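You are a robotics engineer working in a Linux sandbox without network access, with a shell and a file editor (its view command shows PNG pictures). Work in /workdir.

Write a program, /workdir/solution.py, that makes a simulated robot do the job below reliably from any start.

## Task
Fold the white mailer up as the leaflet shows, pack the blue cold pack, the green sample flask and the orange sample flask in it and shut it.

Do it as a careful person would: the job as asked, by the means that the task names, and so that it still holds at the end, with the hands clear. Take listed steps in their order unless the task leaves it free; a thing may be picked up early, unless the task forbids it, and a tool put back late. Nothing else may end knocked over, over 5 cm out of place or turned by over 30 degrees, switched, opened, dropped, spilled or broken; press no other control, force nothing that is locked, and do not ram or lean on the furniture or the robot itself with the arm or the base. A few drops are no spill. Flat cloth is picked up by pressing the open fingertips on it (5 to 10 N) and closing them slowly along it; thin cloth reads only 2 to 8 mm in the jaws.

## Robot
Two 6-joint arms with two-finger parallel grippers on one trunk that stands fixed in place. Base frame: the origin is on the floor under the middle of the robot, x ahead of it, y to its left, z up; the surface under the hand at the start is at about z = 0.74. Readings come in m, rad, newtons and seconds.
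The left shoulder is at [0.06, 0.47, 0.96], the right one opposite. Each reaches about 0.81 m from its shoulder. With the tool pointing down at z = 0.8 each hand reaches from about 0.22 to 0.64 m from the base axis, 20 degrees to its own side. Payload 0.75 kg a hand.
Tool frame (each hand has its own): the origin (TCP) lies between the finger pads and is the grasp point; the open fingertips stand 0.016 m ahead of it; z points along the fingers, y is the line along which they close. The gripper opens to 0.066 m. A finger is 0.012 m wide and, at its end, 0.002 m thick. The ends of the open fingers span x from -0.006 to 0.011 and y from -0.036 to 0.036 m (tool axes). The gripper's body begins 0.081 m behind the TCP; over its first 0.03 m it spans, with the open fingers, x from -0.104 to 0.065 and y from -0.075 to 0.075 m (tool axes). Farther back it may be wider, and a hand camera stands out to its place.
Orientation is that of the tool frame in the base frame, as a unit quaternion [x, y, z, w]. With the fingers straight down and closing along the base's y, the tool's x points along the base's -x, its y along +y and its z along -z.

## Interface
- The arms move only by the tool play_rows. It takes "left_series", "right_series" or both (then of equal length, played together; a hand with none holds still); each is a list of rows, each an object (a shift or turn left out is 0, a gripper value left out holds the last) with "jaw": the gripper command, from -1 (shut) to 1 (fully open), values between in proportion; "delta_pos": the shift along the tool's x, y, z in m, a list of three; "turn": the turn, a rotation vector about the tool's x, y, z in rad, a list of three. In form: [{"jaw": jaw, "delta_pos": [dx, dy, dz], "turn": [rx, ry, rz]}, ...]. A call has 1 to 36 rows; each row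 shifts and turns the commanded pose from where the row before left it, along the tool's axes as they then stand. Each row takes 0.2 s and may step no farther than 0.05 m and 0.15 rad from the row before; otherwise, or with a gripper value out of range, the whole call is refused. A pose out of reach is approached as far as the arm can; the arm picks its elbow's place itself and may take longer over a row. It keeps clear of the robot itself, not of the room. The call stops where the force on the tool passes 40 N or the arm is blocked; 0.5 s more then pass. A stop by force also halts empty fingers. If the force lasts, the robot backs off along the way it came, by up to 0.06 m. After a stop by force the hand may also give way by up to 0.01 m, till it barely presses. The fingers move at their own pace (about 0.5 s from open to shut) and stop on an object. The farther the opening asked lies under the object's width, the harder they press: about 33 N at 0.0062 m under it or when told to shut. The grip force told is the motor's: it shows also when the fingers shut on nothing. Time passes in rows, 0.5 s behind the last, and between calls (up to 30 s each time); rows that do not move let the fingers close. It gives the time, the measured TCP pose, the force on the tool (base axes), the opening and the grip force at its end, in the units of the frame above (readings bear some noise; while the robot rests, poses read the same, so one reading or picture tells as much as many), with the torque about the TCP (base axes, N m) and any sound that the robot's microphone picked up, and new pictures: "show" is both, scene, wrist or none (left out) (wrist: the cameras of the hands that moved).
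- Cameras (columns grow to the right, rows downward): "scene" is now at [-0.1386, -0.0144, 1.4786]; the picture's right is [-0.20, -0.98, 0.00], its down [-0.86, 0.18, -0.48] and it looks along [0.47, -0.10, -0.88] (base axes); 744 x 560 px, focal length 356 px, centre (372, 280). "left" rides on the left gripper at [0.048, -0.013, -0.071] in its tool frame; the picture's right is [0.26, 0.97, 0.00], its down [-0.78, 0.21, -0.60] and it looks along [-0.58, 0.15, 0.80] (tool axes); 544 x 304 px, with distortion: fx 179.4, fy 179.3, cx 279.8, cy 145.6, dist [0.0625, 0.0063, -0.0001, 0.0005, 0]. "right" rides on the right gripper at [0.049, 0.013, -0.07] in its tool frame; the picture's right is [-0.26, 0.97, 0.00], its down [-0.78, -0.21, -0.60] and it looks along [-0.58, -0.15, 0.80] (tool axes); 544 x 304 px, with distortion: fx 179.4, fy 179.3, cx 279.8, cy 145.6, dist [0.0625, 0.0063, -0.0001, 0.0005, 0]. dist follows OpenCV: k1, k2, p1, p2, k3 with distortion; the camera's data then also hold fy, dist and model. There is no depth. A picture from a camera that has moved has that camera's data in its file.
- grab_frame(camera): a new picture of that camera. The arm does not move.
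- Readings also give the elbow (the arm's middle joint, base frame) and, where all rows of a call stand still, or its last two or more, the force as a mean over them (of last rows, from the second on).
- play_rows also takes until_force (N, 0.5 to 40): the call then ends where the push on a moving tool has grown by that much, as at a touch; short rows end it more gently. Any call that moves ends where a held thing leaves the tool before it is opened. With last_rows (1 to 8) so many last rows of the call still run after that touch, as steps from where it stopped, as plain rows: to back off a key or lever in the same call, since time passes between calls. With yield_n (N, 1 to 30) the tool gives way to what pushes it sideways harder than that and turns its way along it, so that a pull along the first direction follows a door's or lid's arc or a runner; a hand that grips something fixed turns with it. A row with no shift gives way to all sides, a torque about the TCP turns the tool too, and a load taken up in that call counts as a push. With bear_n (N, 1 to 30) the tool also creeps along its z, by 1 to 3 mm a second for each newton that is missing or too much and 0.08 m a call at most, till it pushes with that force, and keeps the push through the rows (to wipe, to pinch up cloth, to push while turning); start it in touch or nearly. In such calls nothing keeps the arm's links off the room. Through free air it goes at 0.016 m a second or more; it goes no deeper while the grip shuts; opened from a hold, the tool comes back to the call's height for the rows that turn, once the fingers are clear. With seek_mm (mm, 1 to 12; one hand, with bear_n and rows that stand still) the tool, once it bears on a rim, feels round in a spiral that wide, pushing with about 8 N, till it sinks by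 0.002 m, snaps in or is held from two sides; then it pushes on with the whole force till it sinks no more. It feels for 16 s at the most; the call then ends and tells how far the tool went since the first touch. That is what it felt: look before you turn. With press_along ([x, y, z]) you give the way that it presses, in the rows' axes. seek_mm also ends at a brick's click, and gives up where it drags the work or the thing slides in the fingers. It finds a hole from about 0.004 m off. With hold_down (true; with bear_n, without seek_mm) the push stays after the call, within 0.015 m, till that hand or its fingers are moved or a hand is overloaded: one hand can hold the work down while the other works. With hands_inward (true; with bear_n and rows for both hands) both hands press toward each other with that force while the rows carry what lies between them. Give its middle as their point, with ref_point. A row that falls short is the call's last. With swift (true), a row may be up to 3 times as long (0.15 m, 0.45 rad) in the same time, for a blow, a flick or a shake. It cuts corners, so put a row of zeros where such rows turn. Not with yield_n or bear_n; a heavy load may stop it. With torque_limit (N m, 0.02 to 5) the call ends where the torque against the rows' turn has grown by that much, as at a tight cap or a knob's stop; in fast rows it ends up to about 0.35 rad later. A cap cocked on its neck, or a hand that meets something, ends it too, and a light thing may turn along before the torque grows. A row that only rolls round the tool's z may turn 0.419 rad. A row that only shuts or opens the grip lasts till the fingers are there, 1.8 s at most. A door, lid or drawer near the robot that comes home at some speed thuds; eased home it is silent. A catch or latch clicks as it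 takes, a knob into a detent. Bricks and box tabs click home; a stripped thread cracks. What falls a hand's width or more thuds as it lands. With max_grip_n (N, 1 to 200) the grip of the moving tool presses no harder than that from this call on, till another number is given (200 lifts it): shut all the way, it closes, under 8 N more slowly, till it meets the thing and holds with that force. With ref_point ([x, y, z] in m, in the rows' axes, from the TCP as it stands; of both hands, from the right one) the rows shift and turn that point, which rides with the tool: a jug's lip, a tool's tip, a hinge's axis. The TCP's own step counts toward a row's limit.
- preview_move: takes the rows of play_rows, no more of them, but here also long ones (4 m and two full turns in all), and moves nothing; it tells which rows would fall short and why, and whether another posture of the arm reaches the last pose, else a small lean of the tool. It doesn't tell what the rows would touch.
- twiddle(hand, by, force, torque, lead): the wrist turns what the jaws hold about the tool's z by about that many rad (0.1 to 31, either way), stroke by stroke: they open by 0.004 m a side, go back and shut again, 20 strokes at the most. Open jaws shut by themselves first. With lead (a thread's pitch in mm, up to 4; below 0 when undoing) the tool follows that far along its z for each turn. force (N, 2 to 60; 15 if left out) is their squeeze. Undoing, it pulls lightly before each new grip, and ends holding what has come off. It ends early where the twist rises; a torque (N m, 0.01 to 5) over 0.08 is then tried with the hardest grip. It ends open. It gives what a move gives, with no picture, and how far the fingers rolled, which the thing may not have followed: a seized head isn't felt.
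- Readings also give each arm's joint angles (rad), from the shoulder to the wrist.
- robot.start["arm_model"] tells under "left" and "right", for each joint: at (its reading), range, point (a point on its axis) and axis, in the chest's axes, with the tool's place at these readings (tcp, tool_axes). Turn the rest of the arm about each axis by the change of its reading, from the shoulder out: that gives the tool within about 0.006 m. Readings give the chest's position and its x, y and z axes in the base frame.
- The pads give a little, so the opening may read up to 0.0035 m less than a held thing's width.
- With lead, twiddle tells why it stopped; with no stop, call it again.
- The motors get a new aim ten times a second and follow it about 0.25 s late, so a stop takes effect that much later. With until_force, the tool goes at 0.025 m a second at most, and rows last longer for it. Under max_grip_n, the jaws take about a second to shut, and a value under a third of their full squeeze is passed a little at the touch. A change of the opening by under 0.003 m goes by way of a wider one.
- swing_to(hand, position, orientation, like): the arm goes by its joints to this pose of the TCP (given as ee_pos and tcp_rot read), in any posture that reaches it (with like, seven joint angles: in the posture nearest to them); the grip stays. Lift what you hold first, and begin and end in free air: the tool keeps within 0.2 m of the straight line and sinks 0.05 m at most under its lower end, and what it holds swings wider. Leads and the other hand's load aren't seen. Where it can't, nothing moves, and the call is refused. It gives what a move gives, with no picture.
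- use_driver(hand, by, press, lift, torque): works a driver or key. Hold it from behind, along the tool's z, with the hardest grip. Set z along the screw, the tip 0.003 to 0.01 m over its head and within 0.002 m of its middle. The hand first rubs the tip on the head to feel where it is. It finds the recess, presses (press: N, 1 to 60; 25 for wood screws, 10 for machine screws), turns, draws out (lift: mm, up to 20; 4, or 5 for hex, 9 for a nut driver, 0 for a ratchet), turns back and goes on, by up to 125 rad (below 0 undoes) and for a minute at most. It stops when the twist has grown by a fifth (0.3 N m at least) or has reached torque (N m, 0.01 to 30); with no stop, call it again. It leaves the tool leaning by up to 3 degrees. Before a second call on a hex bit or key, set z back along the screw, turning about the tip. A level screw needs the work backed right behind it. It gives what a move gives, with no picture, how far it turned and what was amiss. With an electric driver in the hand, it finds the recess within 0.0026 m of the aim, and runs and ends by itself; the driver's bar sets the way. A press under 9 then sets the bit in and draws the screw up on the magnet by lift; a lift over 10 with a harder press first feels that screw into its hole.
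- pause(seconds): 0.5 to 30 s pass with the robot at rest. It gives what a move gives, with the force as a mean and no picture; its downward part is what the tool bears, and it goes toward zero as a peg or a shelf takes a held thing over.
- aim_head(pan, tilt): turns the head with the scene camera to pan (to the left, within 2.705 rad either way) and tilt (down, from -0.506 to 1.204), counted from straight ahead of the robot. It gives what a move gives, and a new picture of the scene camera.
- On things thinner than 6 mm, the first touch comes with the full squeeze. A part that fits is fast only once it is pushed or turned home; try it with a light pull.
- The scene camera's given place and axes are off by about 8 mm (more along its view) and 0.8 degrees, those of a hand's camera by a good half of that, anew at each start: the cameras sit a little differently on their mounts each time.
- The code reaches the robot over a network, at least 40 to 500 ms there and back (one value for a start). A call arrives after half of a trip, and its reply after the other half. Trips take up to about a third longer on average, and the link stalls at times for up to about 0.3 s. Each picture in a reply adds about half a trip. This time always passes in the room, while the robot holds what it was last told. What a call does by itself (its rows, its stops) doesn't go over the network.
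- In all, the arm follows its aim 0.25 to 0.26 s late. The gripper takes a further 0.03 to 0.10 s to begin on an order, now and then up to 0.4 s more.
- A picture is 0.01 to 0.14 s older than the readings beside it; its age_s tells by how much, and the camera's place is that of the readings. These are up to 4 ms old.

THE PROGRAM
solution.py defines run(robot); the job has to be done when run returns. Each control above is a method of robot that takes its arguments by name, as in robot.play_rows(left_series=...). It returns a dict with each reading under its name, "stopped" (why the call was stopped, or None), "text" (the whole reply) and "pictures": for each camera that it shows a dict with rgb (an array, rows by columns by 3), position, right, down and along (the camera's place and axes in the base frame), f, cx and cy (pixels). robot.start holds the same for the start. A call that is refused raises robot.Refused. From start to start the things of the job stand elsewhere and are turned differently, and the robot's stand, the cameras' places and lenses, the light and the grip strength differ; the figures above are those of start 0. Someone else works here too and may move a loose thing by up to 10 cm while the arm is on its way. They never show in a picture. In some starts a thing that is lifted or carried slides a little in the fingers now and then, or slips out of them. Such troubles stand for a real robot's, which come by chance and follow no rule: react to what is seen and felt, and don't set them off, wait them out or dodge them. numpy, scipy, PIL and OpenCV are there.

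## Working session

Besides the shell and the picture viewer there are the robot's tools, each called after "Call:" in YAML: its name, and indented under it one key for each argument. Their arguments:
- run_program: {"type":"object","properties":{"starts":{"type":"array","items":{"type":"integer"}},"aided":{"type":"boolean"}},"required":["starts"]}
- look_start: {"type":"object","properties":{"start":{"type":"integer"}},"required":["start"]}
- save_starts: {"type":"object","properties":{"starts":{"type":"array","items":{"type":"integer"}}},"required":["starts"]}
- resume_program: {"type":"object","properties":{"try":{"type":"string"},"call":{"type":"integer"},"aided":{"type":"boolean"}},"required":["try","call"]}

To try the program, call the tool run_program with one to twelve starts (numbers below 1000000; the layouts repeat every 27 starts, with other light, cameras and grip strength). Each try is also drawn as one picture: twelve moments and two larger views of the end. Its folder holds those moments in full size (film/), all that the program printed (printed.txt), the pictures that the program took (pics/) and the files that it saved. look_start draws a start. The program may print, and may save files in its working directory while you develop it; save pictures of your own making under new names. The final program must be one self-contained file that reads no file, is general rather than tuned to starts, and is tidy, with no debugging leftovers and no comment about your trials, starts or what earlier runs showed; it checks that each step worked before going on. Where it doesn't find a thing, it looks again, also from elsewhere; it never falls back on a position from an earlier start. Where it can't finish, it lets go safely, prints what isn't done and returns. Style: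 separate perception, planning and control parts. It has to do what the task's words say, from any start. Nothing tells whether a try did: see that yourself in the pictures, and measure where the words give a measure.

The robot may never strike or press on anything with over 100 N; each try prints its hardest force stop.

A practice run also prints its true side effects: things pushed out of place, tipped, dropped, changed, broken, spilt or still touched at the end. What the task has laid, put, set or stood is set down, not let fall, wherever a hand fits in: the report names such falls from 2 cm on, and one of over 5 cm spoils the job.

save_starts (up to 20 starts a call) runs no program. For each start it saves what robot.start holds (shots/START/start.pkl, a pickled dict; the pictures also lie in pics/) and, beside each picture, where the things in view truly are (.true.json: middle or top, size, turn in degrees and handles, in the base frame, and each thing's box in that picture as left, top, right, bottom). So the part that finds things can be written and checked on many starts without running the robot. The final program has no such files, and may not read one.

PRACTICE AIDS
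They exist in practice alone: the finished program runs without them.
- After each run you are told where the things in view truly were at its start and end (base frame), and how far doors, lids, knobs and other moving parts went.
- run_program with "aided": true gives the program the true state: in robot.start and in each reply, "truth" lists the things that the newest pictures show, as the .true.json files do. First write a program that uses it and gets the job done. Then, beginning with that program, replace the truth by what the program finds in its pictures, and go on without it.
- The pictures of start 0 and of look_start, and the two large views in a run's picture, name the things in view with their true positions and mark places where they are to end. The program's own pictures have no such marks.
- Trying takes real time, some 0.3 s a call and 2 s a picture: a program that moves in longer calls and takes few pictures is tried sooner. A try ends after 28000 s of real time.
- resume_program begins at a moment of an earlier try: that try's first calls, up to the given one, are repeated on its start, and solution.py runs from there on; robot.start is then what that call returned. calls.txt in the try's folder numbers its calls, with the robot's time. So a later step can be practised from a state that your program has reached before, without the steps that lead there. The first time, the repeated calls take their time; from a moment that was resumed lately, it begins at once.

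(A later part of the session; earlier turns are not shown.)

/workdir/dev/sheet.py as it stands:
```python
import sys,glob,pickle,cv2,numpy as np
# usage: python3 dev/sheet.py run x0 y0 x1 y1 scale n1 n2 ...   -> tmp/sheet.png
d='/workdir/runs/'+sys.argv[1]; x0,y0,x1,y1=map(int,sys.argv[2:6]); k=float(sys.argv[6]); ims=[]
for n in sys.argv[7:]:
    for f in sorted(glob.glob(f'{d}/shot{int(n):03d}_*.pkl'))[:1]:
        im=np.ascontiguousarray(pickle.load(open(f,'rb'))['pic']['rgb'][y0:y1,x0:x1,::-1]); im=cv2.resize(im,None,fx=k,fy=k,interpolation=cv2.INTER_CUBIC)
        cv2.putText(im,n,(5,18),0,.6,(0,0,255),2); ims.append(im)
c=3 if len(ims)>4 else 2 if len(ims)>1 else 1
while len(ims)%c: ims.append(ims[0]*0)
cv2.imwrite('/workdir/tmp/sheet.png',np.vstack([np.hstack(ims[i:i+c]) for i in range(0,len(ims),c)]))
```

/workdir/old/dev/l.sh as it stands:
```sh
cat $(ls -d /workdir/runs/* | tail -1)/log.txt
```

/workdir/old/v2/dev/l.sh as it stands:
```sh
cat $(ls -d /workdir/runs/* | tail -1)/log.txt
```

```bash
cd /workdir; cat src/2b_track.py; cat src/1_model.py
```

```text
# The robot's own plate, which hides the near edge of the table.
PLATE = np.array([[x, y, 0.83] for x in (0.0, 0.172) for y in (-0.6, 0.6)])


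def cover(view, bodies):
    """The mask of the pixels that convex bodies cover."""
    mask = np.zeros(view.pale.shape, np.uint8)
    pixels = np.int32(np.clip(view.project(np.vstack(bodies)), -4000, 4000) * 8)
    for corners in np.split(pixels, np.cumsum([len(body) for body in bodies])[:-1]):
        cv2.fillConvexPoly(mask, cv2.convexHull(corners), 1, cv2.LINE_8, 3)
    return mask


def silhouette(view, mailer):
    return cover(view, [mailer.corners(panel) for panel in PANELS])


def total(image, mask):
    return cv2.mean(image, mask)[0] * cv2.countNonZero(mask)


def grown(mask, pixels):
    """A mask grown by some pixels, or shrunk if they are negative."""
    disc = cv2.getStructuringElement(cv2.MORPH_ELLIPSE, (2 * abs(pixels) + 1,) * 2)
    return (cv2.dilate if pixels > 0 else cv2.erode)(np.uint8(mask), disc) > 0


def climb(score, state, spread, free=slice(None)):
    """Try steps of each free value in turn, ever finer, and keep what scores best."""
    best = score(state)
    for steps in ((0.5, 1, 1.5, 2, 2.5), (0.25, 0.5, 1), (0.12, 0.25, 0.5), (0.06, 0.12)):
        for axis in np.diag(spread)[free]:
            trials = [state + sign * step * axis for step in steps for sign in (1, -1)]
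            scores = [score(trial) for trial in trials]
            if max(scores) > best:
                best, state = max(scores), trials[np.argmax(scores)]
    return state


class Palette:
    """How one camera shows card and table, learnt from a view of the flat blank."""

    def __init__(self, view, blank):
        inside = silhouette(view, blank)
        card = grown(inside, -3) & (view.pale > 0.6 * np.percentile(view.pale[inside > 0], 90))
        self.white = np.median(view.rgb[card], 0)
        tints = self.tints(view)
        around = grown(inside, 16) & ~grown(inside, 6) & (np.linalg.norm(tints, axis=-1) > 0.1) & ~self.dark(view)
        self.table, self.table_level = np.median(tints[around], 0), np.percentile(view.rgb[around][:, 1], 70)

    def tints(self, view):
        """Red and blue against green, counted from the card's; shading leaves them alone."""
        soft = np.log(cv2.GaussianBlur(view.rgb, (0, 0), 0.9) / np.float32(self.white) + 0.02)
        return soft[..., ::2] - soft[..., 1:2]

    def dark(self, view):
        return (view.rgb / np.float32(self.white)).max(2) < 0.33

    def card(self, view):
        """Per pixel 1 for card, -1 for the room and 0 for what is dark or gaudy."""
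        off = np.linalg.norm(self.tints(view), axis=-1) / np.linalg.norm(self.table)
        return np.where(self.dark(view) | grown(off > 1.9, 2), 0, np.clip((0.62 - off) / 0.2, -1, 1))

    def bare(self, view):
        """The mask of the pixels that show the table."""
        dim = cv2.GaussianBlur(view.rgb[..., 1], (0, 0), 0.7) < 1.3 * self.table_level
        return dim & (np.linalg.norm(self.tints(view) - self.table, axis=-1) < 0.5 * np.linalg.norm(self.table))

    def coloured(self, view, hue):
        tints = self.tints(view)
        along = tints @ np.float32(unit(hue))
        return (along > 0.33) & (along > 0.92 * np.linalg.norm(tints, axis=-1)) & ~self.dark(view)


def spot_item(view, palette, item, base=0.0):
    """The place of an item that lies at a height above the table, or None if it is not in plain view."""
    coloured, bare, dark = palette.coloured(view, item.hue), palette.bare(view), palette.dark(view)
    evidence = np.select([coloured, bare, dark], [1, -1, 0], 0.4).astype(np.float32)
    count, _, boxes, middles = cv2.connectedComponentsWithStats(np.uint8(grown(grown(coloured, 5), -5)))
    xs, ys = np.arange(0.15, 0.72, 4 * MM), np.arange(-0.6, 0.28, 4 * MM)
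    grid = np.stack(np.meshgrid(xs, ys, [TABLE + base + item.height]), -1).reshape(-1, 3)
    pixels, found = view.project(grid), [(0.0, None)]

    def mask(place):
        return cover(view, item.bodies(place, base))

    def score(place):
        return total(evidence, mask(place))

    for blob in range(1, count):
        gaps = np.linalg.norm(pixels - middles[blob], axis=1)
        middle = grid[np.argmin(gaps), :2]
        if gaps.min() > 8 or not 0.1 < boxes[blob, cv2.CC_STAT_AREA] / max(mask([*middle, 0]).sum(), 1) < 1.8:
            continue
        place = max((climb(score, np.r_[middle, yaw], [0.01, 0.01, 10]) for yaw in range(0, 360, 60)), key=score)
        place = climb(score, place, [0.003, 0.003, 4])
        inside = mask(place) > 0
        spill = coloured[grown(inside, 8) & ~grown(inside, 3)].sum() / max(inside.sum(), 1)
        corners = view.project(np.vstack(item.bodies(place, base)))
        framed = (corners > -4).all() and (corners < np.add(inside.shape[::-1], 4)).all()
        plain = framed and bare[inside].mean() < 0.42 and dark[inside].mean() < 0.25
        if plain and coloured[inside].mean() > item.least_colour and spill < 0.1:
            found.append((evidence[inside].mean(), place))
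    return max(found, key=lambda entry: entry[0])[1]


def shows_in_box(view, palette, item, box):
    """Whether a view into the open box shows an item's colour on the inside."""
    inside = [box.point(u, v, w) for u in (-56, 56) for v in (-84, 84) for w in (3, 45)]
    whole = cover(view, item.bodies(box.place)).sum()
    return palette.coloured(view, item.hue)[cover(view, [np.array(inside)]) > 0].sum() > 0.3 * item.least_colour * whole


class Tracker:
    """Follows the mailer's place and folds in the scene camera's pictures."""

    def __init__(self, view, arms, palette, blank):
        """Note from a view of the flat blank what else in the room looks like card."""
        self.palette, self.clutter = palette, False
        self.clutter = grown(grown(self.evidence(view, arms) > 0.5, -1) & ~grown(silhouette(view, blank), 6), 5)

    def evidence(self, view, arms):
        hidden = grown(cover(view, [PLATE, *arms]), 2)
        return np.where(hidden | self.clutter, 0, self.palette.card(view)).astype(np.float32)

    def locate(self, view, arms, guess, doubts):
        """The mailer as the view shows it, and the share of the card that this leaves unexplained.

        doubts tells how far the guess may be off: in mm under "place", else in degrees by crease.
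        """
        evidence, creases = self.evidence(view, arms), list(guess.folds)
        slack = doubts.get("place", 6)
        spread = np.array([slack * MM, slack * MM, slack / 2.5] + [doubts.get(crease, 1.2) for crease in creases])
        first = np.r_[guess.place, [guess.folds[crease] for crease in creases]]

        def build(state):
            return Mailer(state[:3], zip(creases, state[3:]))

        def score(state):
            return total(evidence, silhouette(view, build(state))) - 8 * np.square((state - first) / spread).sum()

        state = climb(score, first, spread, spread > np.r_[3 * MM, 3 * MM, 1, [4] * len(creases)])
        for reach in (4, 2.5, 2):
            state = self._fit_rims(view, evidence, build, state, first, spread, reach)
        mailer = build(state)
        return mailer, self.misfit(evidence, silhouette(view, mailer))

    @staticmethod
    def misfit(evidence, inside):
        missing = (evidence[grown(inside, -2)] < -0.5).sum()
        extra = (grown(evidence > 0.5, -1) & grown(inside, 25) & ~grown(inside, 2)).sum()
        return (missing + extra) / max((evidence[inside > 0] > 0.5).sum(), 1)

    def _fit_rims(self, view, evidence, build, state, first, spread, reach):
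        """Move the state so that the panels' visible rims fall on the picture's edges."""
        mailer, eye = build(state), view.pose[:3, 3]
        facing = {panel: np.sign(carry(inverse(mailer.pose(panel)), eye)[2]) for panel in PANELS}

        def rims(mailer, lift=1.0):
            return np.vstack([carry(mailer.pose(panel), RIMS[panel][0] + lift * facing[panel] * CARD / 2 * Z)
                              for panel in PANELS])

        outward = np.vstack([RIMS[panel][1] @ mailer.pose(panel)[:3, :3].T for panel in PANELS])
        upward = np.vstack([np.tile(mailer.pose(panel)[:3, 2], (len(RIMS[panel][0]), 1)) for panel in PANELS])
        points, tangents = rims(mailer), np.cross(outward, upward)
        pixels, normals = image_normals(view, points, tangents, outward)
        away = unit(np.cross(tangents, points - eye))
        away *= np.sign((away * outward).sum(1))[:, None]
        facing_us = abs((unit(points - eye) * upward).sum(1)) > 0.12
        visible = (mailer.first_hits(eye, points - 5 * MM * away) > 0.96) & (mailer.first_hits(eye, points) > 0.992)
        behind = np.minimum(*(mailer.first_hits(eye, points + step * MM * away) for step in (5, 11)))

        offsets = np.arange(-reach - 3, reach + 3.1, 0.5)
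        lines = pixels[:, None] + offsets[:, None] * normals[:, None]
        pale, kind = sample(view.pale, lines), np.nan_to_num(sample(evidence, lines))
        drop = np.nan_to_num(pale[:, 4:-8] - pale[:, 8:-4])
        on_card, beyond = kind[:, :-12] > 0.3, kind[:, 12:]
        alone = np.isinf(behind)
        strength = np.where(alone[:, None], drop * (beyond < -0.3), abs(drop) * (beyond > 0.3)) * on_card
        offset, strength = best_offsets(strength, offsets[6:-6], reach)
        trust = np.where(alone, 1, 0.4 * (behind > 1.012)) * (visible & facing_us & (strength > 0.06 * self.palette.white.min()))
        edges, lift = pixels + offset[:, None] * normals, np.where(alone, 1, 0)[:, None]

        def misses(state):
            mailer = build(state)
            return ((edges - view.project(lift * rims(mailer) + (1 - lift) * rims(mailer, 0))) * normals).sum(1)

        slopes = np.stack([misses(state) - misses(state + step) for step in np.diag(spread) * 0.01], 1) * 100
        for _ in range(4):
            miss = misses(state)
            weight = trust / (max(0.5, reach / 4) ** 2 + miss ** 2) / 4
            pull = slopes.T @ (weight * miss) - (state - first) / spread
            state = state + spread * np.linalg.solve(slopes.T @ (weight[:, None] * slopes) + np.eye(len(state)), pull)
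        return state


# ----------------------------------------------------------------------------------------
# The mailer's model
# ----------------------------------------------------------------------------------------

CARD = 3 * MM

# The left half of the flat blank's outline as (u, v) in mm; None marks a slit between panels.
HALF_OUTLINE = [
    (316.5, 0), (316.5, 58), (314, 68), (308, 74), (299, 76.5), (249, 77.5), (249, 82), (241, 82),
    (220, 146.5), (185, 146.5), (172, 141), (160, 132), (150, 121), (143, 110), (138, 97), (136, 82), None,
    (131, 90), (131, 121), (117, 144.5), (66, 144.5), None,
    (60, 150), (60, 168), (56.5, 170), (56, 175), (53, 248.5),
    (-53, 248.5), (-56, 175), (-56.5, 170), (-60, 168), (-60, 150), None,
    (-66, 144.5), (-117, 144.5), (-131, 121), (-131, 90), (-134, 90), (-134, 15)]


def flat_polygon():
    half = np.array([corner for corner in HALF_OUTLINE if corner]) * MM
    return np.vstack([half, half[::-1] * [1, -1]])


def flat_edges(spacing=4):
    """Points along the flat blank's upper rim, with the rim's outward normals."""
    points, normals = [], []
    for start, end in zip(HALF_OUTLINE, HALF_OUTLINE[1:]):
        if start is None or end is None or np.hypot(*np.subtract(end, start)) < 6:
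            continue
        along = np.subtract(end, start)
        count = int(max(1, np.hypot(*along) // spacing))
        for share in (np.arange(count) + 0.5) / count:
            u, v = start + share * along
            for side in (1, -1):
                points.append([u * MM, side * v * MM, CARD - 0.2 * MM])
                normals.append(unit([along[1], -side * along[0], 0]))
    return np.array(points), np.array(normals)


def mirrored(corners):
    return corners + [(u, -v) for u, v in corners[::-1]]


def lay_out_panels():
    """Each panel's parent, its outline in the flat blank, and the way it extends from its crease.

    An outline begins and ends on the panel's crease. Parents come before their children.
    """
    panels = {"floor": (None, mirrored([(-59, 93), (59, 93)]), None),
              "front": ("floor", mirrored([(-59, 90), (-134, 90)]), -X),
              "back": ("floor", mirrored([(59, 90), (134, 90)]), X),
              "lid": ("back", mirrored([(134, 82), (249, 82)]), X),
              "flap": ("lid", mirrored([(249, 77.5), (299, 76.5), (308, 74), (314, 68), (316.5, 58)]), X)}
    ear = [(62, 90), (62, 141), (66, 144.5), (117, 144.5), (131, 121), (131, 90)]
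    wing = [(136, 82), (138, 97), (143, 110), (150, 121), (160, 132), (172, 141), (185, 146.5), (220, 146.5), (241, 82)]
    for side, sign in SIDES.items():
        for name, parent, outline in (
                ("front ear", "front", [(-u, v) for u, v in ear]), ("back ear", "back", ear), ("wing", "lid", wing),
                ("outer", "floor", [(-60, 93), (-60, 168), (60, 168), (60, 93)]),
                ("top", side + " outer", [(-56.5, 168), (-56, 175), (56, 175), (56.5, 168)]),
                ("inner", side + " top", [(-56, 175), (-53, 248.5), (53, 248.5), (56, 175)])):
            panels[f"{side} {name}"] = (parent, [(u, sign * v) for u, v in outline], sign * Y)
    return {name: (parent, np.array(outline) * MM, way) for name, (parent, outline, way) in panels.items()}


SIDES = {"left": 1, "right": -1}
PANELS = lay_out_panels()


def outward_normals(outline):
    normals = unit(np.roll(outline, -1, 0) - outline)[:, ::-1] * [1, -1]
    return normals * np.sign(((outline - outline.mean(0)) * normals).sum(1))[:, None]


NORMALS = {panel: outward_normals(outline) for panel, (_, outline, _) in PANELS.items()}


def beyond_outline(panel, points):
    """How far points of the flat blank lie outside a panel's outline."""
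    return (points[:, :2] @ NORMALS[panel].T - (PANELS[panel][1] * NORMALS[panel]).sum(1)).max(1)


def rim_points(panel, spacing=6 * MM):
    """Points along a panel's outline in the flat blank, with the outline's outward normals."""
    outline, points, normals = PANELS[panel][1], [], []
    for start, end, normal in zip(outline, np.roll(outline, -1, 0), NORMALS[panel]):
        count = int(np.linalg.norm(end - start) // spacing)
        points += [[*(start + (i + 0.5) / count * (end - start)), CARD / 2] for i in range(count)]
        normals += [[*normal, 0]] * count
    return np.array(points), np.array(normals)


RIMS = {panel: rim_points(panel) for panel in PANELS}


class Mailer:
    """The mailer's state: its place (x, y, yaw) on the table and how far each crease is folded."""

    def __init__(self, place, folds=()):
        self.place = np.array(place, float)
        self.folds = {**dict.fromkeys(list(PANELS)[1:], 0.0), **dict(folds)}
        self._poses = {"floor": on_table(self.place)}

    def with_folds(self, folds):
        return Mailer(self.place, {**self.folds, **folds})

    def at(self, place):
        return Mailer(place, self.folds)

    def pose(self, panel="floor"):
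        """The pose that carries a panel's points from the flat blank to where they are."""
        if panel not in self._poses:
            parent, outline, way = PANELS[panel]
            crease = about(np.r_[outline[0], CARD / 2], np.array([way[1], -way[0], 0]), self.folds[panel])
            self._poses[panel] = self.pose(parent) @ crease
        return self._poses[panel]

    def corners(self, panel):
        outline = PANELS[panel][1]
        return carry(self.pose(panel), np.c_[outline, np.full(len(outline), CARD / 2)])

    def point(self, u, v, w=0, panel="floor"):
        """Where a point of a panel is, given in mm in the flat blank."""
        return carry(self.pose(panel), np.array([u, v, w]) * MM)

    def distance(self, panel, points):
        """About how far points are from a panel; negative inside it."""
        local = carry(inverse(self.pose(panel)), points)
        beside, above = beyond_outline(panel, local), abs(local[:, 2] - CARD / 2) - CARD / 2
        return np.hypot(np.maximum(beside, 0), np.maximum(above, 0)) + np.minimum(np.maximum(beside, above), 0)

    def first_hits(self, eye, points):
        """Per point, how far along the ray from the eye to it a panel is first met: 1 is at the point."""
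        nearest = np.full(len(points), np.inf)
        for panel in PANELS:
            to_panel = inverse(self.pose(panel))
            start = carry(to_panel, eye)
            rays = carry(to_panel, points) - start
            share = (CARD / 2 - start[2]) / (rays[:, 2] + 1e-12)
            hit = (share > 0) & (beyond_outline(panel, start + share[:, None] * rays) < 0)
            nearest = np.where(hit, np.minimum(nearest, share), nearest)
        return nearest


class Item:
    """A flat thing to pack: its sizes in mm, its hue and the least share of it that shows that hue.

    A place (x, y, yaw) of it gives its middle and the way of its length, toward the cap.
    """

    def __init__(self, name, length, width, height, cap, hue, least_colour):
        self.name, self.hue, self.least_colour = name, hue, least_colour
        self.length, self.width, self.height, self.cap = length * MM, width * MM, height * MM, cap * MM

    def __str__(self):
        return self.name

    def bodies(self, place, base=0.0):
        end = self.length / 2
        blocks = [(-end, end - self.cap, self.width / 2), (end - self.cap, end, self.cap / 2)]
        return [carry(on_table(place), [[x, y, base + z] for x in (start, stop) for y in (-side, side)
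                                        for z in (2 * MM, self.height - MM)]) for start, stop, side in blocks if side]


COLD_PACK = Item("the blue cold pack", 90, 55, 17, 0, (-0.86, 0.50), 0.6)
GREEN_FLASK = Item("the green sample flask", 82, 45, 18, 16, (-0.74, -0.67), 0.1)
ORANGE_FLASK = Item("the orange sample flask", 82, 45, 18, 16, (0.68, -0.73), 0.1)
ITEMS = (COLD_PACK, GREEN_FLASK, ORANGE_FLASK)
```

```bash
cd /workdir; cat dev/l.sh dev/seg.sh dev/w.sh; for s in 1 2 5 11 14 15; do echo == $s; grep -E "^L .*fold_back" runs/105_start$s/log.txt | cut -c1-200; done
```

```text
# usage: sh dev/l.sh [run number] [grep pattern]
d=$(ls -d /workdir/runs/$1 /workdir/runs/$1_* 2>/dev/null | tail -1); echo $d; grep -E "${2:-^[A-Z]|!!}" $d/log.txt | sed "s,fold_,,g;s, sample flask,,;s,stopped in row.*passed its limit at,STOP,;s,(the readings.*,,;s,stopped in row.*as much as was asked.*,TOUCH,;s, hand out of reach. approached as far as the arm can: row [0-9]*,,;s,_wall,W,g" | cut -c1-${3:-170}
# usage: sh dev/seg.sh run from to [width] [sed filter]   (calls from..to)
d=$(ls -d /workdir/runs/$1 /workdir/runs/$1_* 2>/dev/null | tail -1)
python3 - $d/log.txt $2 $3 ${4:-200} "$5" <<'P'
import sys,re
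f,a,b,w,drop=sys.argv[1],int(sys.argv[2]),int(sys.argv[3]),int(sys.argv[4]),sys.argv[5]
for l in open(f):
    m=re.search(r'#(\d+)',l)
    if m and a<=int(m[1])<=b:
        l=re.sub(r'stopped in row.*passed its limit at','STOP',l.strip()); l=re.sub(r'\(the readings.*','',l); l=re.sub(r' hand out of reach. approached as far as the arm can: row \d*','',l)
        l=re.sub(r'(#\d+ )\w+>',r'\1',l); l=l.replace('fold_','').replace('_wall','W').replace('heard: ','').replace(' sample flask','')
        if drop: l=re.sub(r' ('+drop+r')=-?\d+','',l)
        print(l[:w])
P
d=/workdir/runs/$1
grep -E "^ +#[0-9]+ .*(lock|roll)_wall [LR]|^T" $d/log.txt | sed -E 's/fold_//; s/_wall>(lock|roll)_wall/.\1/; s/ (lid|Lw|Rw|flap|B|F)=-?[0-9]+//g; s/\([-0-9 .]*\)//; s/heard: //; s/ [LR][BF]e=(8[5-9]|90)//g' | awk '{ if ($2 ~ /^right/) gsub(/L[oti]=[0-9-]+ ?/,""); else gsub(/R([oti]|Be|Fe)=[0-9-]+ ?/,""); if ($0 !~ /w0\.[0-9]/) print }' | sed 's/left/l/;s/right/r/;s/  */ /g' | cut -c1-${2:-110}
== 1
L #74 t114 fold_back>slide_by_handle (305 -213 -0.1) err (0 0 -0.4) Lo=5/6 Lt=11/13 Li=32/30 mis 0.0 |
L #82 t130 fold_back (300 -207 -0.1) err (-2 0 0.1) B=94/94 lid=5/7 mis 0.001 | Lo=-0 Li=42
L #92 t146 fold_back (279 -210 -4.6) err (-1 1 -0.0) B=91/93 lid=-3/-5 LBe=-38/-35 RBe=-34/-35 mis 0.0 | Lo=-0 Li=41
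== 2
L #69 t105 fold_back>slide_by_handle (306 -212 -0.3) err (-0 -0 0.0) Lo=7/6 Lt=11/14 Li=31/28 mis 0.0 |
L #77 t120 fold_back (303 -206 -0.3) err (-3 -0 0.5) B=93/93 lid=7/8 mis 0.0 | Lo=0 Li=41
L #87 t137 fold_back (283 -208 -5.1) err (-2 -0 0.4) B=89/92 lid=-3/-4 LBe=-36/-34 RBe=-33/-34 mis 0.0 | Lo=-0 Li=40
== 5
L #79 t140 fold_back>slide_by_handle (308 -211 0.6) err (-0 -0 -0.3) Lo=8/7 Lt=10/14 Li=31/28 mis 0.0 |
L #87 t156 fold_back (300 -204 0.2) err (-3 1 0.2) B=94/93 lid=5/7 mis 0.001 | Lo=0 Li=42
L #96 t174 fold_back (282 -208 -3.6) err (-2 -0 0.4) B=90/93 lid=-2/-4 LBe=-37/-34 RBe=-33/-34 mis 0.001 | Lo=-0 Li=41
== 11
L #84 t160 fold_back>slide_by_handle (308 -212 0.5) err (0 1 0.1) Lo=6/7 Lt=11/14 Li=31/28 mis 0.0 |
L #92 t180 fold_back (318 -200 5.3) err (14 5 6.1) B=97/96 lid=2/5 mis 0.044 0.042 0.045 0.046 0.048 | LBe=-6 Li=46
L #100 t203 fold_back (272 -209 -7.6) err (-1 0 0.5) B=82/83 lid=-4/1 LBe=-16/-9 RBe=-11/-9 mis 0.0 | Lo=-0 Lt=5 Li=42
== 14
L #72 t146 fold_back>slide_by_handle (303 -212 -0.0) err (-0 0 0.0) Lo=7/6 Lt=10/14 Li=32/28 mis 0.0 |
L #80 t166 fold_back (296 -205 -0.8) err (-2 0 0.6) B=92/92 lid=5/8 mis 0.003 | Lo=0 Li=44
L #89 t186 fold_back (278 -208 -5.0) err (-1 0 0.6) B=91/94 lid=-4/-6 LBe=-39/-36 RBe=-36/-36 mis 0.002 | Lo=-0 Li=42
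== 15
L #73 t133 fold_back>slide_by_handle (309 -213 0.9) err (-2 0 0.8) Lo=8/6 Lt=11/17 Li=31/26 mis 0.0 |
L #81 t150 fold_back (300 -210 -0.6) err (-3 -1 1.1) B=88/89 lid=8/8 mis 0.0 | Lo=0 Li=37
L #91 t170 fold_back (277 -213 -5.0) err (-3 -1 1.0) B=90/94 lid=-3/-5 LBe=-36/-36 RBe=-35/-36 mis 0.001 | Lo=-0 Li=35
```

```bash
cd /workdir; sh dev/seg.sh 105_start11 84 102 230; echo; sh dev/seg.sh 105_start14 72 90 230; python3 dev/sheet.py 105_start11 180 120 620 450 1 88 89 90 92 95 98
```

```text
L #84 t160 back>slide_by_handle (308 -212 0.5) err (0 1 0.1) Lo=6/7 Lt=11/14 Li=31/28 mis 0.0 |
#85 travel R14 [281 -155 89] e[0 1 -3] F[-13 3 5] w0.2 (308 -213 -0.2) Lo=7 Lt=14 Li=28
#86 back L3 [-13 201 78] e[0 -2 1] F[5 -8 -6] w2.1 (301 -213 -0.2) tilt 15 Lo=8 Lt=12 Li=28
#87 back R5 [285 -66 47] e[3 -10 -5] F[13 -4 -7] w0.2 (304 -209 1.1) tilt 14 Lo=11 Lt=12 Li=28 Rw=5
#88 back L3 [-1 202 34] e[1 7 -7] F[-6 8 5] w1.9 (306 -205 -0.5) tilt 7 B=7 LFe=5 LBe=4 Lo=6 Lt=14 Li=37 lid=5
#89 back R6 [235 -26 147] e[1 -3 -6] F[18 0 -6] w0.2 (305 -202 -0.2) tilt 19 B=21 LFe=4 Lo=9 Lt=13 Li=46 lid=12
#90 back R6 [137 -20 197] e[1 1 -3] F[14 1 -4] w0.2 (305 -202 -0.4) tilt 18 B=56 LFe=3 LBe=-3 Lo=8 Lt=12 Li=47 lid=10
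#91 back R6 [43 -28 154] e[-1 0 0] F[11 1 -4] w0.2 (305 -205 -0.8) tilt 9 B=96 LFe=2 LBe=-6 Lo=5 Lt=8 Li=46 lid=5
L #92 t180 back (318 -200 5.3) err (14 5 6.1) B=97/96 lid=2/5 mis 0.044 0.042 0.045 0.046 0.048 | LBe=-6 Li=46
#93 overbend_back R11 [44 -4 46] e[3 0 1] F[9 4 -3] w0.2 (289 -208 -4.5) B=113 Lt=8 Li=42 lid=2
#94 overbend_back R4 [43 -2 41] e[-9 -1 -4] F[6 1 4] w0.2 (278 -207 -7.3) B=117 Lt=8 Li=42
#95 overbend_back R4 [31 -2 32] e[-22 -2 -13] F[5 0 6] w0.2 (277 -207 -7.6) B=136 LBe=-2 RBe=-2 Lt=8 Li=42
#96 overbend_back R4 [28 -3 29] e[-26 -3 -16] F[12 2 16] w0.2 (275 -207 -7.9) B=141 LBe=-8 RBe=-8 Lt=8 Li=42
#97 overbend_back R4 [26 -3 27] e[-37 -5 -18] F[9 0 23] w0.2 (266 -206 -10.1) B=146 LBe=-19 RBe=-19 Lt=7 Li=42 Rw=-2
#98 overbend_back R4 [25 -3 25] e[-38 -6 -20] F[8 0 22] w0.2 (266 -206 -10.3) B=148 LBe=-26 RBe=-26 Lt=7 Li=42 lid=-2 Rw=-5
#99 overbend_back R9 [124 20 64] e[-1 1 0] F[-13 -7 3] w0.2 (273 -209 -8.3) tilt 2 B=83 LBe=-9 RBe=-9 Lt=5 Li=42
L #100 t203 back (272 -209 -7.6) err (-1 0 0.5) B=82/83 lid=-4/1 LBe=-16/-9 RBe=-11/-9 mis 0.0 | Lo=-0 Lt=5 Li=42
S ck#101 t206 real 258 step 4: fold up the front wall
#102 travel R14 [38 -236 191] e[-2 4 1] F[7 2 0] w65.4

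L #72 t146 back>slide_by_handle (303 -212 -0.0) err (-0 0 0.0) Lo=7/6 Lt=10/14 Li=32/28 mis 0.0 |
#73 travel R14 [278 -160 89] e[0 -2 -3] F[-11 3 4] w0.2 (304 -213 -0.2) Lo=6 Lt=14 Li=28
#74 back L3 [-9 200 78] e[0 -2 1] F[5 -7 -5] w1.7 (300 -212 0.8) tilt 16 Lo=8 Lt=12 Li=29
#75 back R5 [283 -64 52] e[2 -7 0] F[9 -2 -6] w0.2 (300 -209 0.7) tilt 14 Lo=10 Lt=12 Li=29 Rw=2
#76 back L3 [0 201 35] e[0 7 -6] F[-7 7 4] w1.9 (303 -204 -0.8) tilt 8 B=7 LFe=5 LBe=3 Lo=6 Lt=13 Li=38 lid=5
#77 back R6 [238 -28 147] e[4 -3 -6] F[16 0 -6] w0.2 (300 -201 -0.5) tilt 19 B=20 LFe=4 Lo=9 Lt=13 Li=47 lid=12
#78 back R6 [138 -21 198] e[1 -1 -2] F[14 1 -4] w0.2 (300 -203 -0.8) tilt 13 B=58 LFe=5 LBe=-3 Lo=8 Lt=10 Li=46 lid=11
#79 back R6 [47 -26 155] e[2 2 1] F[10 2 -2] w0.2 (299 -206 -1.4) B=91 Lt=7 Li=44 lid=8
L #80 t166 back (296 -205 -0.8) err (-2 0 0.6) B=92/92 lid=5/8 mis 0.003 | Lo=0 Li=44
#81 overbend_back R11 [15 -15 48] e[6 -1 3] F[9 3 0] w0.2 (297 -206 -1.8) B=136 Lt=8 Li=42
#82 overbend_back R4 [10 -15 44] e[-2 -1 -1] F[8 1 9] w0.2 (293 -206 -2.5) B=140 LBe=-7 RBe=-7 Lt=8 Li=42
#83 overbend_back R4 [7 -14 39] e[-10 -1 -6] F[9 -1 14] w0.2 (289 -206 -3.6) B=145 LBe=-17 RBe=-17 Lt=8 Li=42
#84 overbend_back R4 [5 -14 36] e[-18 -2 -9] F[12 1 15] w0.2 (284 -206 -4.6) B=149 LBe=-27 RBe=-27 Lt=8 Li=42
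#85 overbend_back R4 [3 -14 33] e[-25 -3 -12] F[13 0 18] w0.2 (278 -206 -6.0) B=152 LBe=-38 RBe=-38 Lt=8 Li=42
#86 overbend_back R4 [1 -14 28] e[-28 -3 -17] F[15 2 16] w0.2 (277 -207 -6.1) B=157 LBe=-56 RBe=-56 Lt=8 Li=42 lid=-10
#87 overbend_back R4 [-2 -14 23] e[-39 -6 -22] F[12 -1 17] w0.2 (270 -207 -7.6) B=161 LBe=-73 RBe=-73 Lt=8 Li=42 lid=-21
#88 overbend_back R9 [98 -4 62] e[0 0 -2] F[-10 -6 3] w0.2 (279 -208 -5.1) B=94 LBe=-36 RBe=-36 Lt=7 Li=42 lid=-6
L #89 t186 back (278 -208 -5.0) err (-1 0 0.6) B=91/94 lid=-4/-6 LBe=-39/-36 RBe=-36/-36 mis 0.002 | Lo=-0 Li=42
S ck#90 t190 real 219 step 4: fold up the front wall
```

View /workdir/tmp/sheet.png

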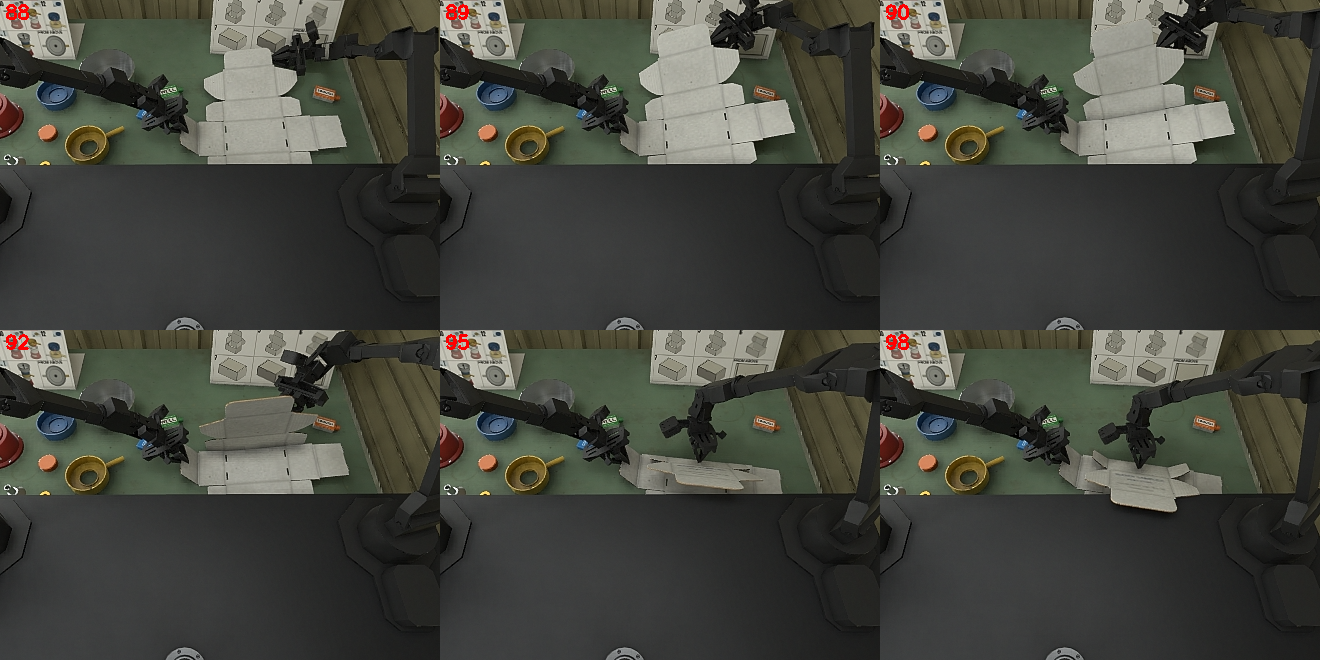

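```bash
cd /workdir; sh dev/w.sh 105_start15 | head -70; sh dev/w.sh 105_start2 | grep -E "r\.(roll)"; sh dev/w.sh 105_start14 | grep -E "r\.(roll|lock)"
```

```text
 #148 l.roll L3 [-10 109 85] e[2 2 0] F[-4 9 1] w30.1 Lo=88 Lt=10 Li=22
 #149 l.roll L2 [-9 100 82] e[3 5 -1] F[-7 15 5] w33.4 Lo=90 Lt=23 Li=32
 #150 l.roll L1 [-6 90 78] e[4 3 2] F[-5 12 5] w31.6 Lo=90 Lt=49 Li=34
 #151 l.roll L1 [-6 85 73] e[4 -1 7] F[-2 10 7] w24.5 Lo=90 Lt=66 Li=37
 #152 l.roll L2 [-7 84 58] e[3 0 4] F[-5 12 5] w23.0 Lo=89 Lt=98 Li=42
 #153 l.roll L2 [-12 81 37] e[-1 0 1] F[-6 14 2] w31.1 Lo=90 Lt=98 Li=53
 #154 l.roll L2 [-11 77 21] e[0 -1 3] F[-5 14 5] w38.5 Lo=89 Lt=98 Li=54
 #156 l.lock L1 [-11 83 18] e[-3 -3 1] F[-8 13 3] w46.0 Lo=89 Lt=98 Li=58
 #157 l.lock L4 [-10 83 18] e[-2 -3 1] F[-6 9 3] w27.8 Lo=89 Lt=97 Li=66
 #158 l.lock L7 [-10 85 27] e[-3 3 -12] F[-1 1 -9] w21.6 tilt 2 Lo=89 Lt=84 Li=84 
 #159 l.lock L9 [-9 87 21] e[2 3 4] F[-1 2 8] w19.1 Lo=89 Lt=78 Li=93
 #160 l.lock L7 [-9 90 31] e[3 6 -8] F[5 -10 -6] w9.0 tilt 2 Lo=90 Lt=71 Li=109 
 #161 l.lock L9 [-7 91 18] e[6 5 1] F[0 3 6] w9.7 Lo=90 Lt=80 Li=100 !! click, click
 #162 l.lock L5 [-7 89 100] e[5 3 -7] F[1 -2 -5] w44.9 Lo=90 Lt=80 Li=99
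 #213 r.roll R4 [-8 -119 81] e[1 -5 -4] F[-5 -6 2] w29.7 Ro=82 Rt=11 Ri=5
 #214 r.roll R2 [-7 -110 78] e[1 -8 -5] F[-5 -7 1] w33.9 Ro=90 Rt=11 Ri=4
 #215 r.roll R1 [-3 -109 71] e[5 -14 -5] F[-9 -14 9] w31.6 Ro=90 Rt=10 Ri=4
 #216 r.roll R1 [-3 -109 72] e[5 -14 -8] F[3 -4 -5] w31.5 Ro=90 Rt=10 Ri=4
 #217 r.roll R1 [-3 -108 74] e[4 -13 -10] F[3 -4 -8] w31.5 Ro=90 Rt=10 Ri=4
 #218 r.roll R1 [-2 -107 78] e[3 -13 -10] F[1 -5 -8] w31.8 tilt 2 Ro=90 Rt=10 Ri=4
 #219 r.roll R2 [-3 -106 73] e[6 -11 7] F[-10 -17 23] w23.3 RFe=91 RBe=92 Ro=90 Rt=12 Ri=4
 #220 r.roll R2 [-3 -108 74] e[13 -12 20] F[4 3 4] w27.0 RFe=92 RBe=96 Ro=90 Rt=16 Ri=4 !! stopped in row 2 (r
T #220 TROUBLE r.roll: a move was stopped in row 2 (right hand): the force on the tool passed its limit at 40 
 #239 r.roll R4 [-9 -113 83] e[0 -2 -2] F[-5 -5 2] w30.1 Ro=87 Rt=9 Ri=4
 #240 r.roll R2 [-7 -107 81] e[1 -8 -2] F[-6 -11 4] w33.4 Ro=90 Rt=18 Ri=5
 #241 r.roll R1 [-5 -100 77] e[3 -8 1] F[-5 -11 9] w31.8 Ro=90 Rt=64 Ri=7
 #242 r.roll R1 [-4 -94 74] e[4 -3 8] F[-10 -14 16] w24.2 Ro=90 Rt=95 Ri=8
 #243 r.roll R2 [-8 -83 57] e[0 6 3] F[-4 -3 4] w21.0 Ro=90 Rt=95 Ri=53
 #244 r.roll R2 [-9 -82 37] e[-1 2 1] F[-4 -6 3] w31.5 Ro=89 Rt=94 Ri=61
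 #245 r.roll R2 [-9 -80 17] e[-1 1 -1] F[-4 -6 4] w38.2 Ro=89 Rt=94 Ri=65
 #247 r.lock R1 [-9 -87 15] e[0 2 -2] F[-2 -3 3] w45.4 Ro=89 Rt=94 Ri=69
 #248 r.lock R4 [-10 -80 16] e[-2 6 -1] F[-2 0 3] w27.2 Ro=89 Rt=92 Ri=72
 #249 r.lock R7 [-9 -82 34] e[-2 1 -5] F[5 7 -8] w18.7 tilt 5 Ro=89 Rt=77 Ri=94
 #250 r.lock R9 [-9 -85 18] e[0 1 1] F[0 2 6] w18.1 Ro=89 Rt=75 Ri=97
 #251 r.lock R7 [-9 -87 32] e[-2 -3 -7] F[3 2 -8] w8.9 tilt 4 Ro=90 Rt=70 Ri=110
 #252 r.lock R9 [-9 -89 18] e[-1 -2 1] F[-3 -4 9] w9.6 Ro=90 Rt=79 Ri=101
 #253 r.lock R5 [-9 -87 35] e[-1 0 -4] F[1 0 -6] w18.3 Ro=90 Rt=80 Ri=100
 #254 r.lock R12 [-6 -89 25] e[4 -1 8] F[-2 -3 19] w9.1 Ro=90 Rt=80 Ri=100 !! click, click
 #255 r.lock R5 [-10 -91 103] e[0 -3 -4] F[0 0 -6] w44.8 Ro=90 Rt=80 Ri=99
 #211 r.roll R4 [-10 -113 82] e[2 -5 -3] F[-5 -6 2] w29.8 Ro=87 Rt=9 Ri=4
 #212 r.roll R2 [-7 -107 79] e[4 -10 -4] F[-7 -13 6] w32.5 RFe=94 RBe=95 Ro=91 Rt=20 Ri=5
 #213 r.roll R1 [-7 -107 81] e[4 -10 -6] F[0 -6 -6] w32.7 RFe=96 RBe=98 Ro=91 Rt=18 Ri=5
 #214 r.roll R1 [-7 -105 86] e[4 -8 -5] F[1 -4 -5] w33.1 RFe=96 RBe=98 Ro=91 Rt=18 Ri=6
 #215 r.roll R1 [-8 -104 90] e[3 -7 -5] F[1 -2 -5] w33.4 RFe=94 RBe=96 Ro=91 Rt=17 Ri=6
 #216 r.roll R2 [-6 -90 77] e[4 -1 1] F[-4 -4 6] w32.5 Ro=90 Rt=68 Ri=12
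 #217 r.roll R1 [-6 -86 70] e[3 2 4] F[-4 -4 7] w24.8 Ro=89 Rt=95 Ri=15
 #218 r.roll R2 [-6 -84 56] e[3 2 2] F[-3 -5 6] w21.1 Ro=89 Rt=95 Ri=54
 #219 r.roll R2 [-8 -80 36] e[1 1 0] F[-4 -4 4] w31.0 Ro=89 Rt=95 Ri=58
 #220 r.roll R2 [-8 -79 18] e[1 0 0] F[-4 -5 4] w38.4 Ro=89 Rt=95 Ri=62
 #213 r.roll R4 [-12 -113 83] e[1 -5 -2] F[-5 -6 3] w30.0 Ro=87 Rt=8 Ri=5
 #214 r.roll R2 [-7 -108 79] e[5 -12 -4] F[-6 -13 5] w32.9 Ro=90 Rt=16 Ri=6
 #215 r.roll R1 [-7 -108 81] e[5 -12 -6] F[3 -3 -7] w32.7 Ro=90 Rt=16 Ri=6
 #216 r.roll R1 [-8 -106 86] e[4 -10 -5] F[1 -5 -5] w33.2 Ro=90 Rt=15 Ri=7
 #217 r.roll R1 [-10 -104 90] e[2 -8 -5] F[1 -3 -5] w33.7 Ro=90 Rt=14 Ri=8
 #218 r.roll R2 [-8 -90 77] e[2 -2 1] F[-4 -5 6] w32.1 Ro=90 Rt=65 Ri=14
 #219 r.roll R1 [-7 -87 69] e[3 0 3] F[-4 -6 8] w25.1 Ro=89 Rt=94 Ri=18
 #220 r.roll R2 [-8 -84 55] e[2 2 1] F[-3 -4 7] w22.9 Ro=89 Rt=95 Ri=52
 #221 r.roll R2 [-10 -82 35] e[0 -1 -1] F[-4 -6 4] w31.3 Ro=89 Rt=95 Ri=61
 #222 r.roll R2 [-9 -80 17] e[1 -2 -1] F[-4 -6 5] w38.2 Ro=89 Rt=95 Ri=64
 #224 r.lock R1 [-10 -88 14] e[2 -2 -3] F[4 4 0] w46.7 Ro=89 Rt=95 Ri=68
 #225 r.lock R4 [-12 -81 13] e[-5 1 -4] F[2 4 1] w28.0 Ro=89 Rt=92 Ri=72
 #226 r.lock R7 [-11 -83 32] e[-3 -3 -7] F[0 3 -8] w19.4 tilt 5 Ro=89 Rt=77 Ri=94
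 #227 r.lock R9 [-11 -85 16] e[0 0 -1] F[0 2 4] w19.6 Ro=89 Rt=76 Ri=95
 #228 r.lock R7 [-11 -88 31] e[-2 -6 -8] F[1 -1 -8] w8.7 tilt 4 Ro=90 Rt=70 Ri=110
 #229 r.lock R9 [-11 -89 16] e[0 -3 -1] F[0 -2 7] w9.5 Ro=90 Rt=77 Ri=103
 #230 r.lock R5 [-12 -90 34] e[-1 -4 -5] F[0 -1 -5] w18.3 Ro=90 Rt=78 Ri=102
 #231 r.lock R12 [-9 -89 29] e[4 -2 12] F[-3 -6 26] w9.2 Ro=90 Rt=80 Ri=100 !! click, click
 #232 r.lock R5 [-13 -90 102] e[0 -3 -5] F[1 0 -5] w44.9 Ro=90 Rt=80 Ri=100
```

```bash
cd /workdir; for s in 2 5 14; do echo == $s; grep -E "^ +#[0-9]+ .*(lock)_wall|^L .*check_wall" runs/105_start$s/log.txt | sed -E 's/fold_//; s/_wall>(lock|roll)_wall/.\1/; s/ (lid|Lw|Rw|flap)=-?[0-9]+//g; s/\([-0-9 .]*\)//g; s/heard: //' | awk '{ if ($0 ~ /right/) gsub(/L([oti]|Be|Fe)=[0-9-]+ ?/,""); else gsub(/R([oti]|Be|Fe)=[0-9-]+ ?/,""); if ($0 ~ /w0\.[0-9]|^L/) print }' | grep right | cut -c1-130; done
```

```text
== 2
L #229 t363 right.lock>check_wall  err  Ro=90/90 Rt=89/80 Ri=90/100 mis 0.0 | F=85 
 #230 right.lock R3 [-1 -94 83] e[1 -1 -3] F[0 1 3] w0.0  F=85 RBe=90 Ro=90 Rt=80 Ri=100
 #231 right.lock R1 [-2 -93 85] e[0 0 -1] F[6 8 -2] w0.0  F=85 RBe=90 Ro=90 Rt=80 Ri=100
 #232 right.lock R2 [-2 -94 78] e[0 -1 1] F[-1 1 3] w0.0  F=85 RBe=90 Ro=90 Rt=80 Ri=100
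 #233 right.lock R1 [-3 -95 76] e[-1 -2 -1] F[2 3 15] w0.0  F=85 RBe=90 Ro=90 Rt=80 Ri=100
 #234 right.lock R1 [-2 -95 75] e[0 -2 -2] F[3 4 23] w0.0  F=85 RBe=90 Ro=90 Rt=80 Ri=100
 #235 right.lock R6 [0 -92 86] e[2 -1 0] F[2 0 3] w0.0  F=85 RBe=90 Ro=90 Rt=80 Ri=100
 #236 right.lock R1 [-1 -91 85] e[1 0 -1] F[0 -1 2] w0.0  F=85 RBe=90 Ro=90 Rt=80 Ri=100
 #237 right.lock R2 [-2 -91 78] e[0 0 1] F[1 1 4] w0.0  F=85 RBe=90 Ro=90 Rt=80 Ri=100
 #238 right.lock R1 [-3 -90 78] e[-1 1 1] F[4 3 17] w0.0  F=85 RBe=90 Ro=90 Rt=80 Ri=100
 #239 right.lock R1 [-3 -90 78] e[-1 1 1] F[-1 -2 20] w0.0  F=85 RBe=90 Ro=90 Rt=80 Ri=100
 #240 right.lock R1 [-3 -90 78] e[-1 1 1] F[1 1 23] w0.0  F=85 RBe=90 Ro=90 Rt=80 Ri=99
 #241 right.lock R3 [-3 -91 105] e[-1 0 -2] F[1 0 -4] w0.0  F=85 RBe=90 Ro=90 Rt=80 Ri=99
L #242 t377 right.lock>check_wall  err  Ro=101/90 Rt=89/80 Ri=90/99 mis 0.0 | F=85 
== 5
L #237 t431 right.lock>check_wall  err  Ro=92/90 Rt=89/80 Ri=90/100 mis 0.0 | F=85
 #238 right.lock R3 [-1 -98 84] e[1 -3 -2] F[1 2 4] w0.2  F=85 RBe=90 Ro=90 Rt=80 Ri=100
 #239 right.lock R1 [-5 -95 84] e[-3 0 -2] F[5 5 -3] w0.2  F=85 RBe=90 Ro=90 Rt=80 Ri=100
 #240 right.lock R1 [-3 -97 84] e[-1 -2 -2] F[1 2 -5] w0.2  F=85 RBe=90 Ro=90 Rt=80 Ri=100
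 #241 right.lock R1 [-1 -94 87] e[0 1 1] F[2 1 -4] w0.2  F=85 RBe=90 Ro=90 Rt=80 Ri=100
 #242 right.lock R2 [0 -93 81] e[1 2 4] F[2 1 4] w0.2  F=85 RBe=90 Ro=90 Rt=80 Ri=100
 #243 right.lock R1 [-2 -94 78] e[-1 1 1] F[4 4 13] w0.2  F=85 RBe=90 Ro=90 Rt=80 Ri=100
 #244 right.lock R1 [-2 -94 77] e[-1 1 0] F[0 -2 19] w0.2  F=85 RBe=90 Ro=90 Rt=80 Ri=100
 #245 right.lock R1 [-2 -94 77] e[-1 1 0] F[0 0 21] w0.2  F=85 RBe=90 Ro=90 Rt=80 Ri=100
 #246 right.lock R6 [1 -90 91] e[2 2 5] F[1 1 3] w0.2  F=85 RBe=90 Ro=90 Rt=80 Ri=100
 #247 right.lock R1 [-3 -92 84] e[-2 0 -2] F[-3 -2 2] w0.2  F=85 RBe=90 Ro=90 Rt=80 Ri=100
 #248 right.lock R1 [-1 -92 84] e[0 0 -2] F[2 4 -1] w0.2  F=85 RBe=90 Ro=90 Rt=80 Ri=100
 #249 right.lock R2 [2 -91 79] e[3 1 2] F[0 0 3] w0.2  F=85 RBe=90 Ro=90 Rt=80 Ri=100
 #250 right.lock R1 [1 -91 78] e[2 1 1] F[3 3 15] w0.2  F=85 RBe=90 Ro=90 Rt=80 Ri=100
 #251 right.lock R1 [1 -91 78] e[2 1 1] F[1 0 20] w0.2  F=85 RBe=90 Ro=90 Rt=80 Ri=100
 #252 right.lock R1 [1 -91 78] e[2 1 1] F[-1 -1 22] w0.2  F=85 RBe=90 Ro=90 Rt=80 Ri=100
 #253 right.lock R3 [0 -93 106] e[1 -1 -1] F[0 0 -6] w0.2  F=85 RBe=90 Ro=90 Rt=80 Ri=100
L #254 t453 right.lock>check_wall  err  Ro=94/90 Rt=89/80 Ri=90/100 mis 0.0 | F=85
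== 14
L #233 t484 right.lock>check_wall  err  Ro=90/90 Rt=89/80 Ri=90/100 mis 0.007 0.007 | F=85
 #234 right.lock R3 [-12 -92 83] e[1 -3 -3] F[0 0 3] w0.0  F=85 Ro=90 Rt=80 Ri=100
 #235 right.lock R1 [-12 -90 85] e[1 -1 -1] F[6 8 -3] w0.0  F=85 Ro=90 Rt=80 Ri=100
 #236 right.lock R1 [-14 -89 86] e[0 -1 0] F[7 7 -3] w0.0  F=85 Ro=90 Rt=80 Ri=100
 #237 right.lock R2 [-15 -87 78] e[-2 1 1] F[1 0 4] w0.0  F=85 Ro=90 Rt=80 Ri=100
 #238 right.lock R1 [-15 -86 78] e[-2 2 1] F[2 3 15] w0.0  F=85 Ro=90 Rt=82 Ri=97
 #239 right.lock R1 [-15 -86 77] e[-2 2 0] F[6 7 18] w0.0  F=85 Ro=90 Rt=90 Ri=90
 #240 right.lock R1 [-15 -86 77] e[-2 2 0] F[3 1 23] w0.0  F=85 Ro=90 Rt=92 Ri=88
 #241 right.lock R6 [-16 -85 85] e[-3 1 -1] F[-1 -3 2] w0.0  F=85 Ro=90 Rt=92 Ri=88
 #242 right.lock R1 [-15 -86 85] e[-2 0 -1] F[-5 -6 1] w0.0  F=85 Ro=90 Rt=92 Ri=88
 #243 right.lock R2 [-13 -85 78] e[0 1 1] F[0 0 3] w0.0  F=84 Ro=90 Rt=92 Ri=88
 #244 right.lock R1 [-14 -85 75] e[-2 0 -2] F[0 2 11] w0.0  F=84 Ro=90 Rt=92 Ri=88
 #245 right.lock R1 [-14 -85 75] e[-2 0 -2] F[4 5 19] w0.0  F=84 Ro=90 Rt=92 Ri=88
 #246 right.lock R1 [-14 -84 75] e[-2 1 -2] F[4 5 22] w0.0  F=84 Ro=90 Rt=92 Ri=88
 #247 right.lock R3 [-12 -84 108] e[0 1 1] F[0 0 -5] w0.0  F=85 Ro=90 Rt=92 Ri=88
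L #248 t509 right.lock>check_wall  err  Ro=94/90 Rt=89/92 Ri=90/88 mis 0.006 0.006 | F=85
```

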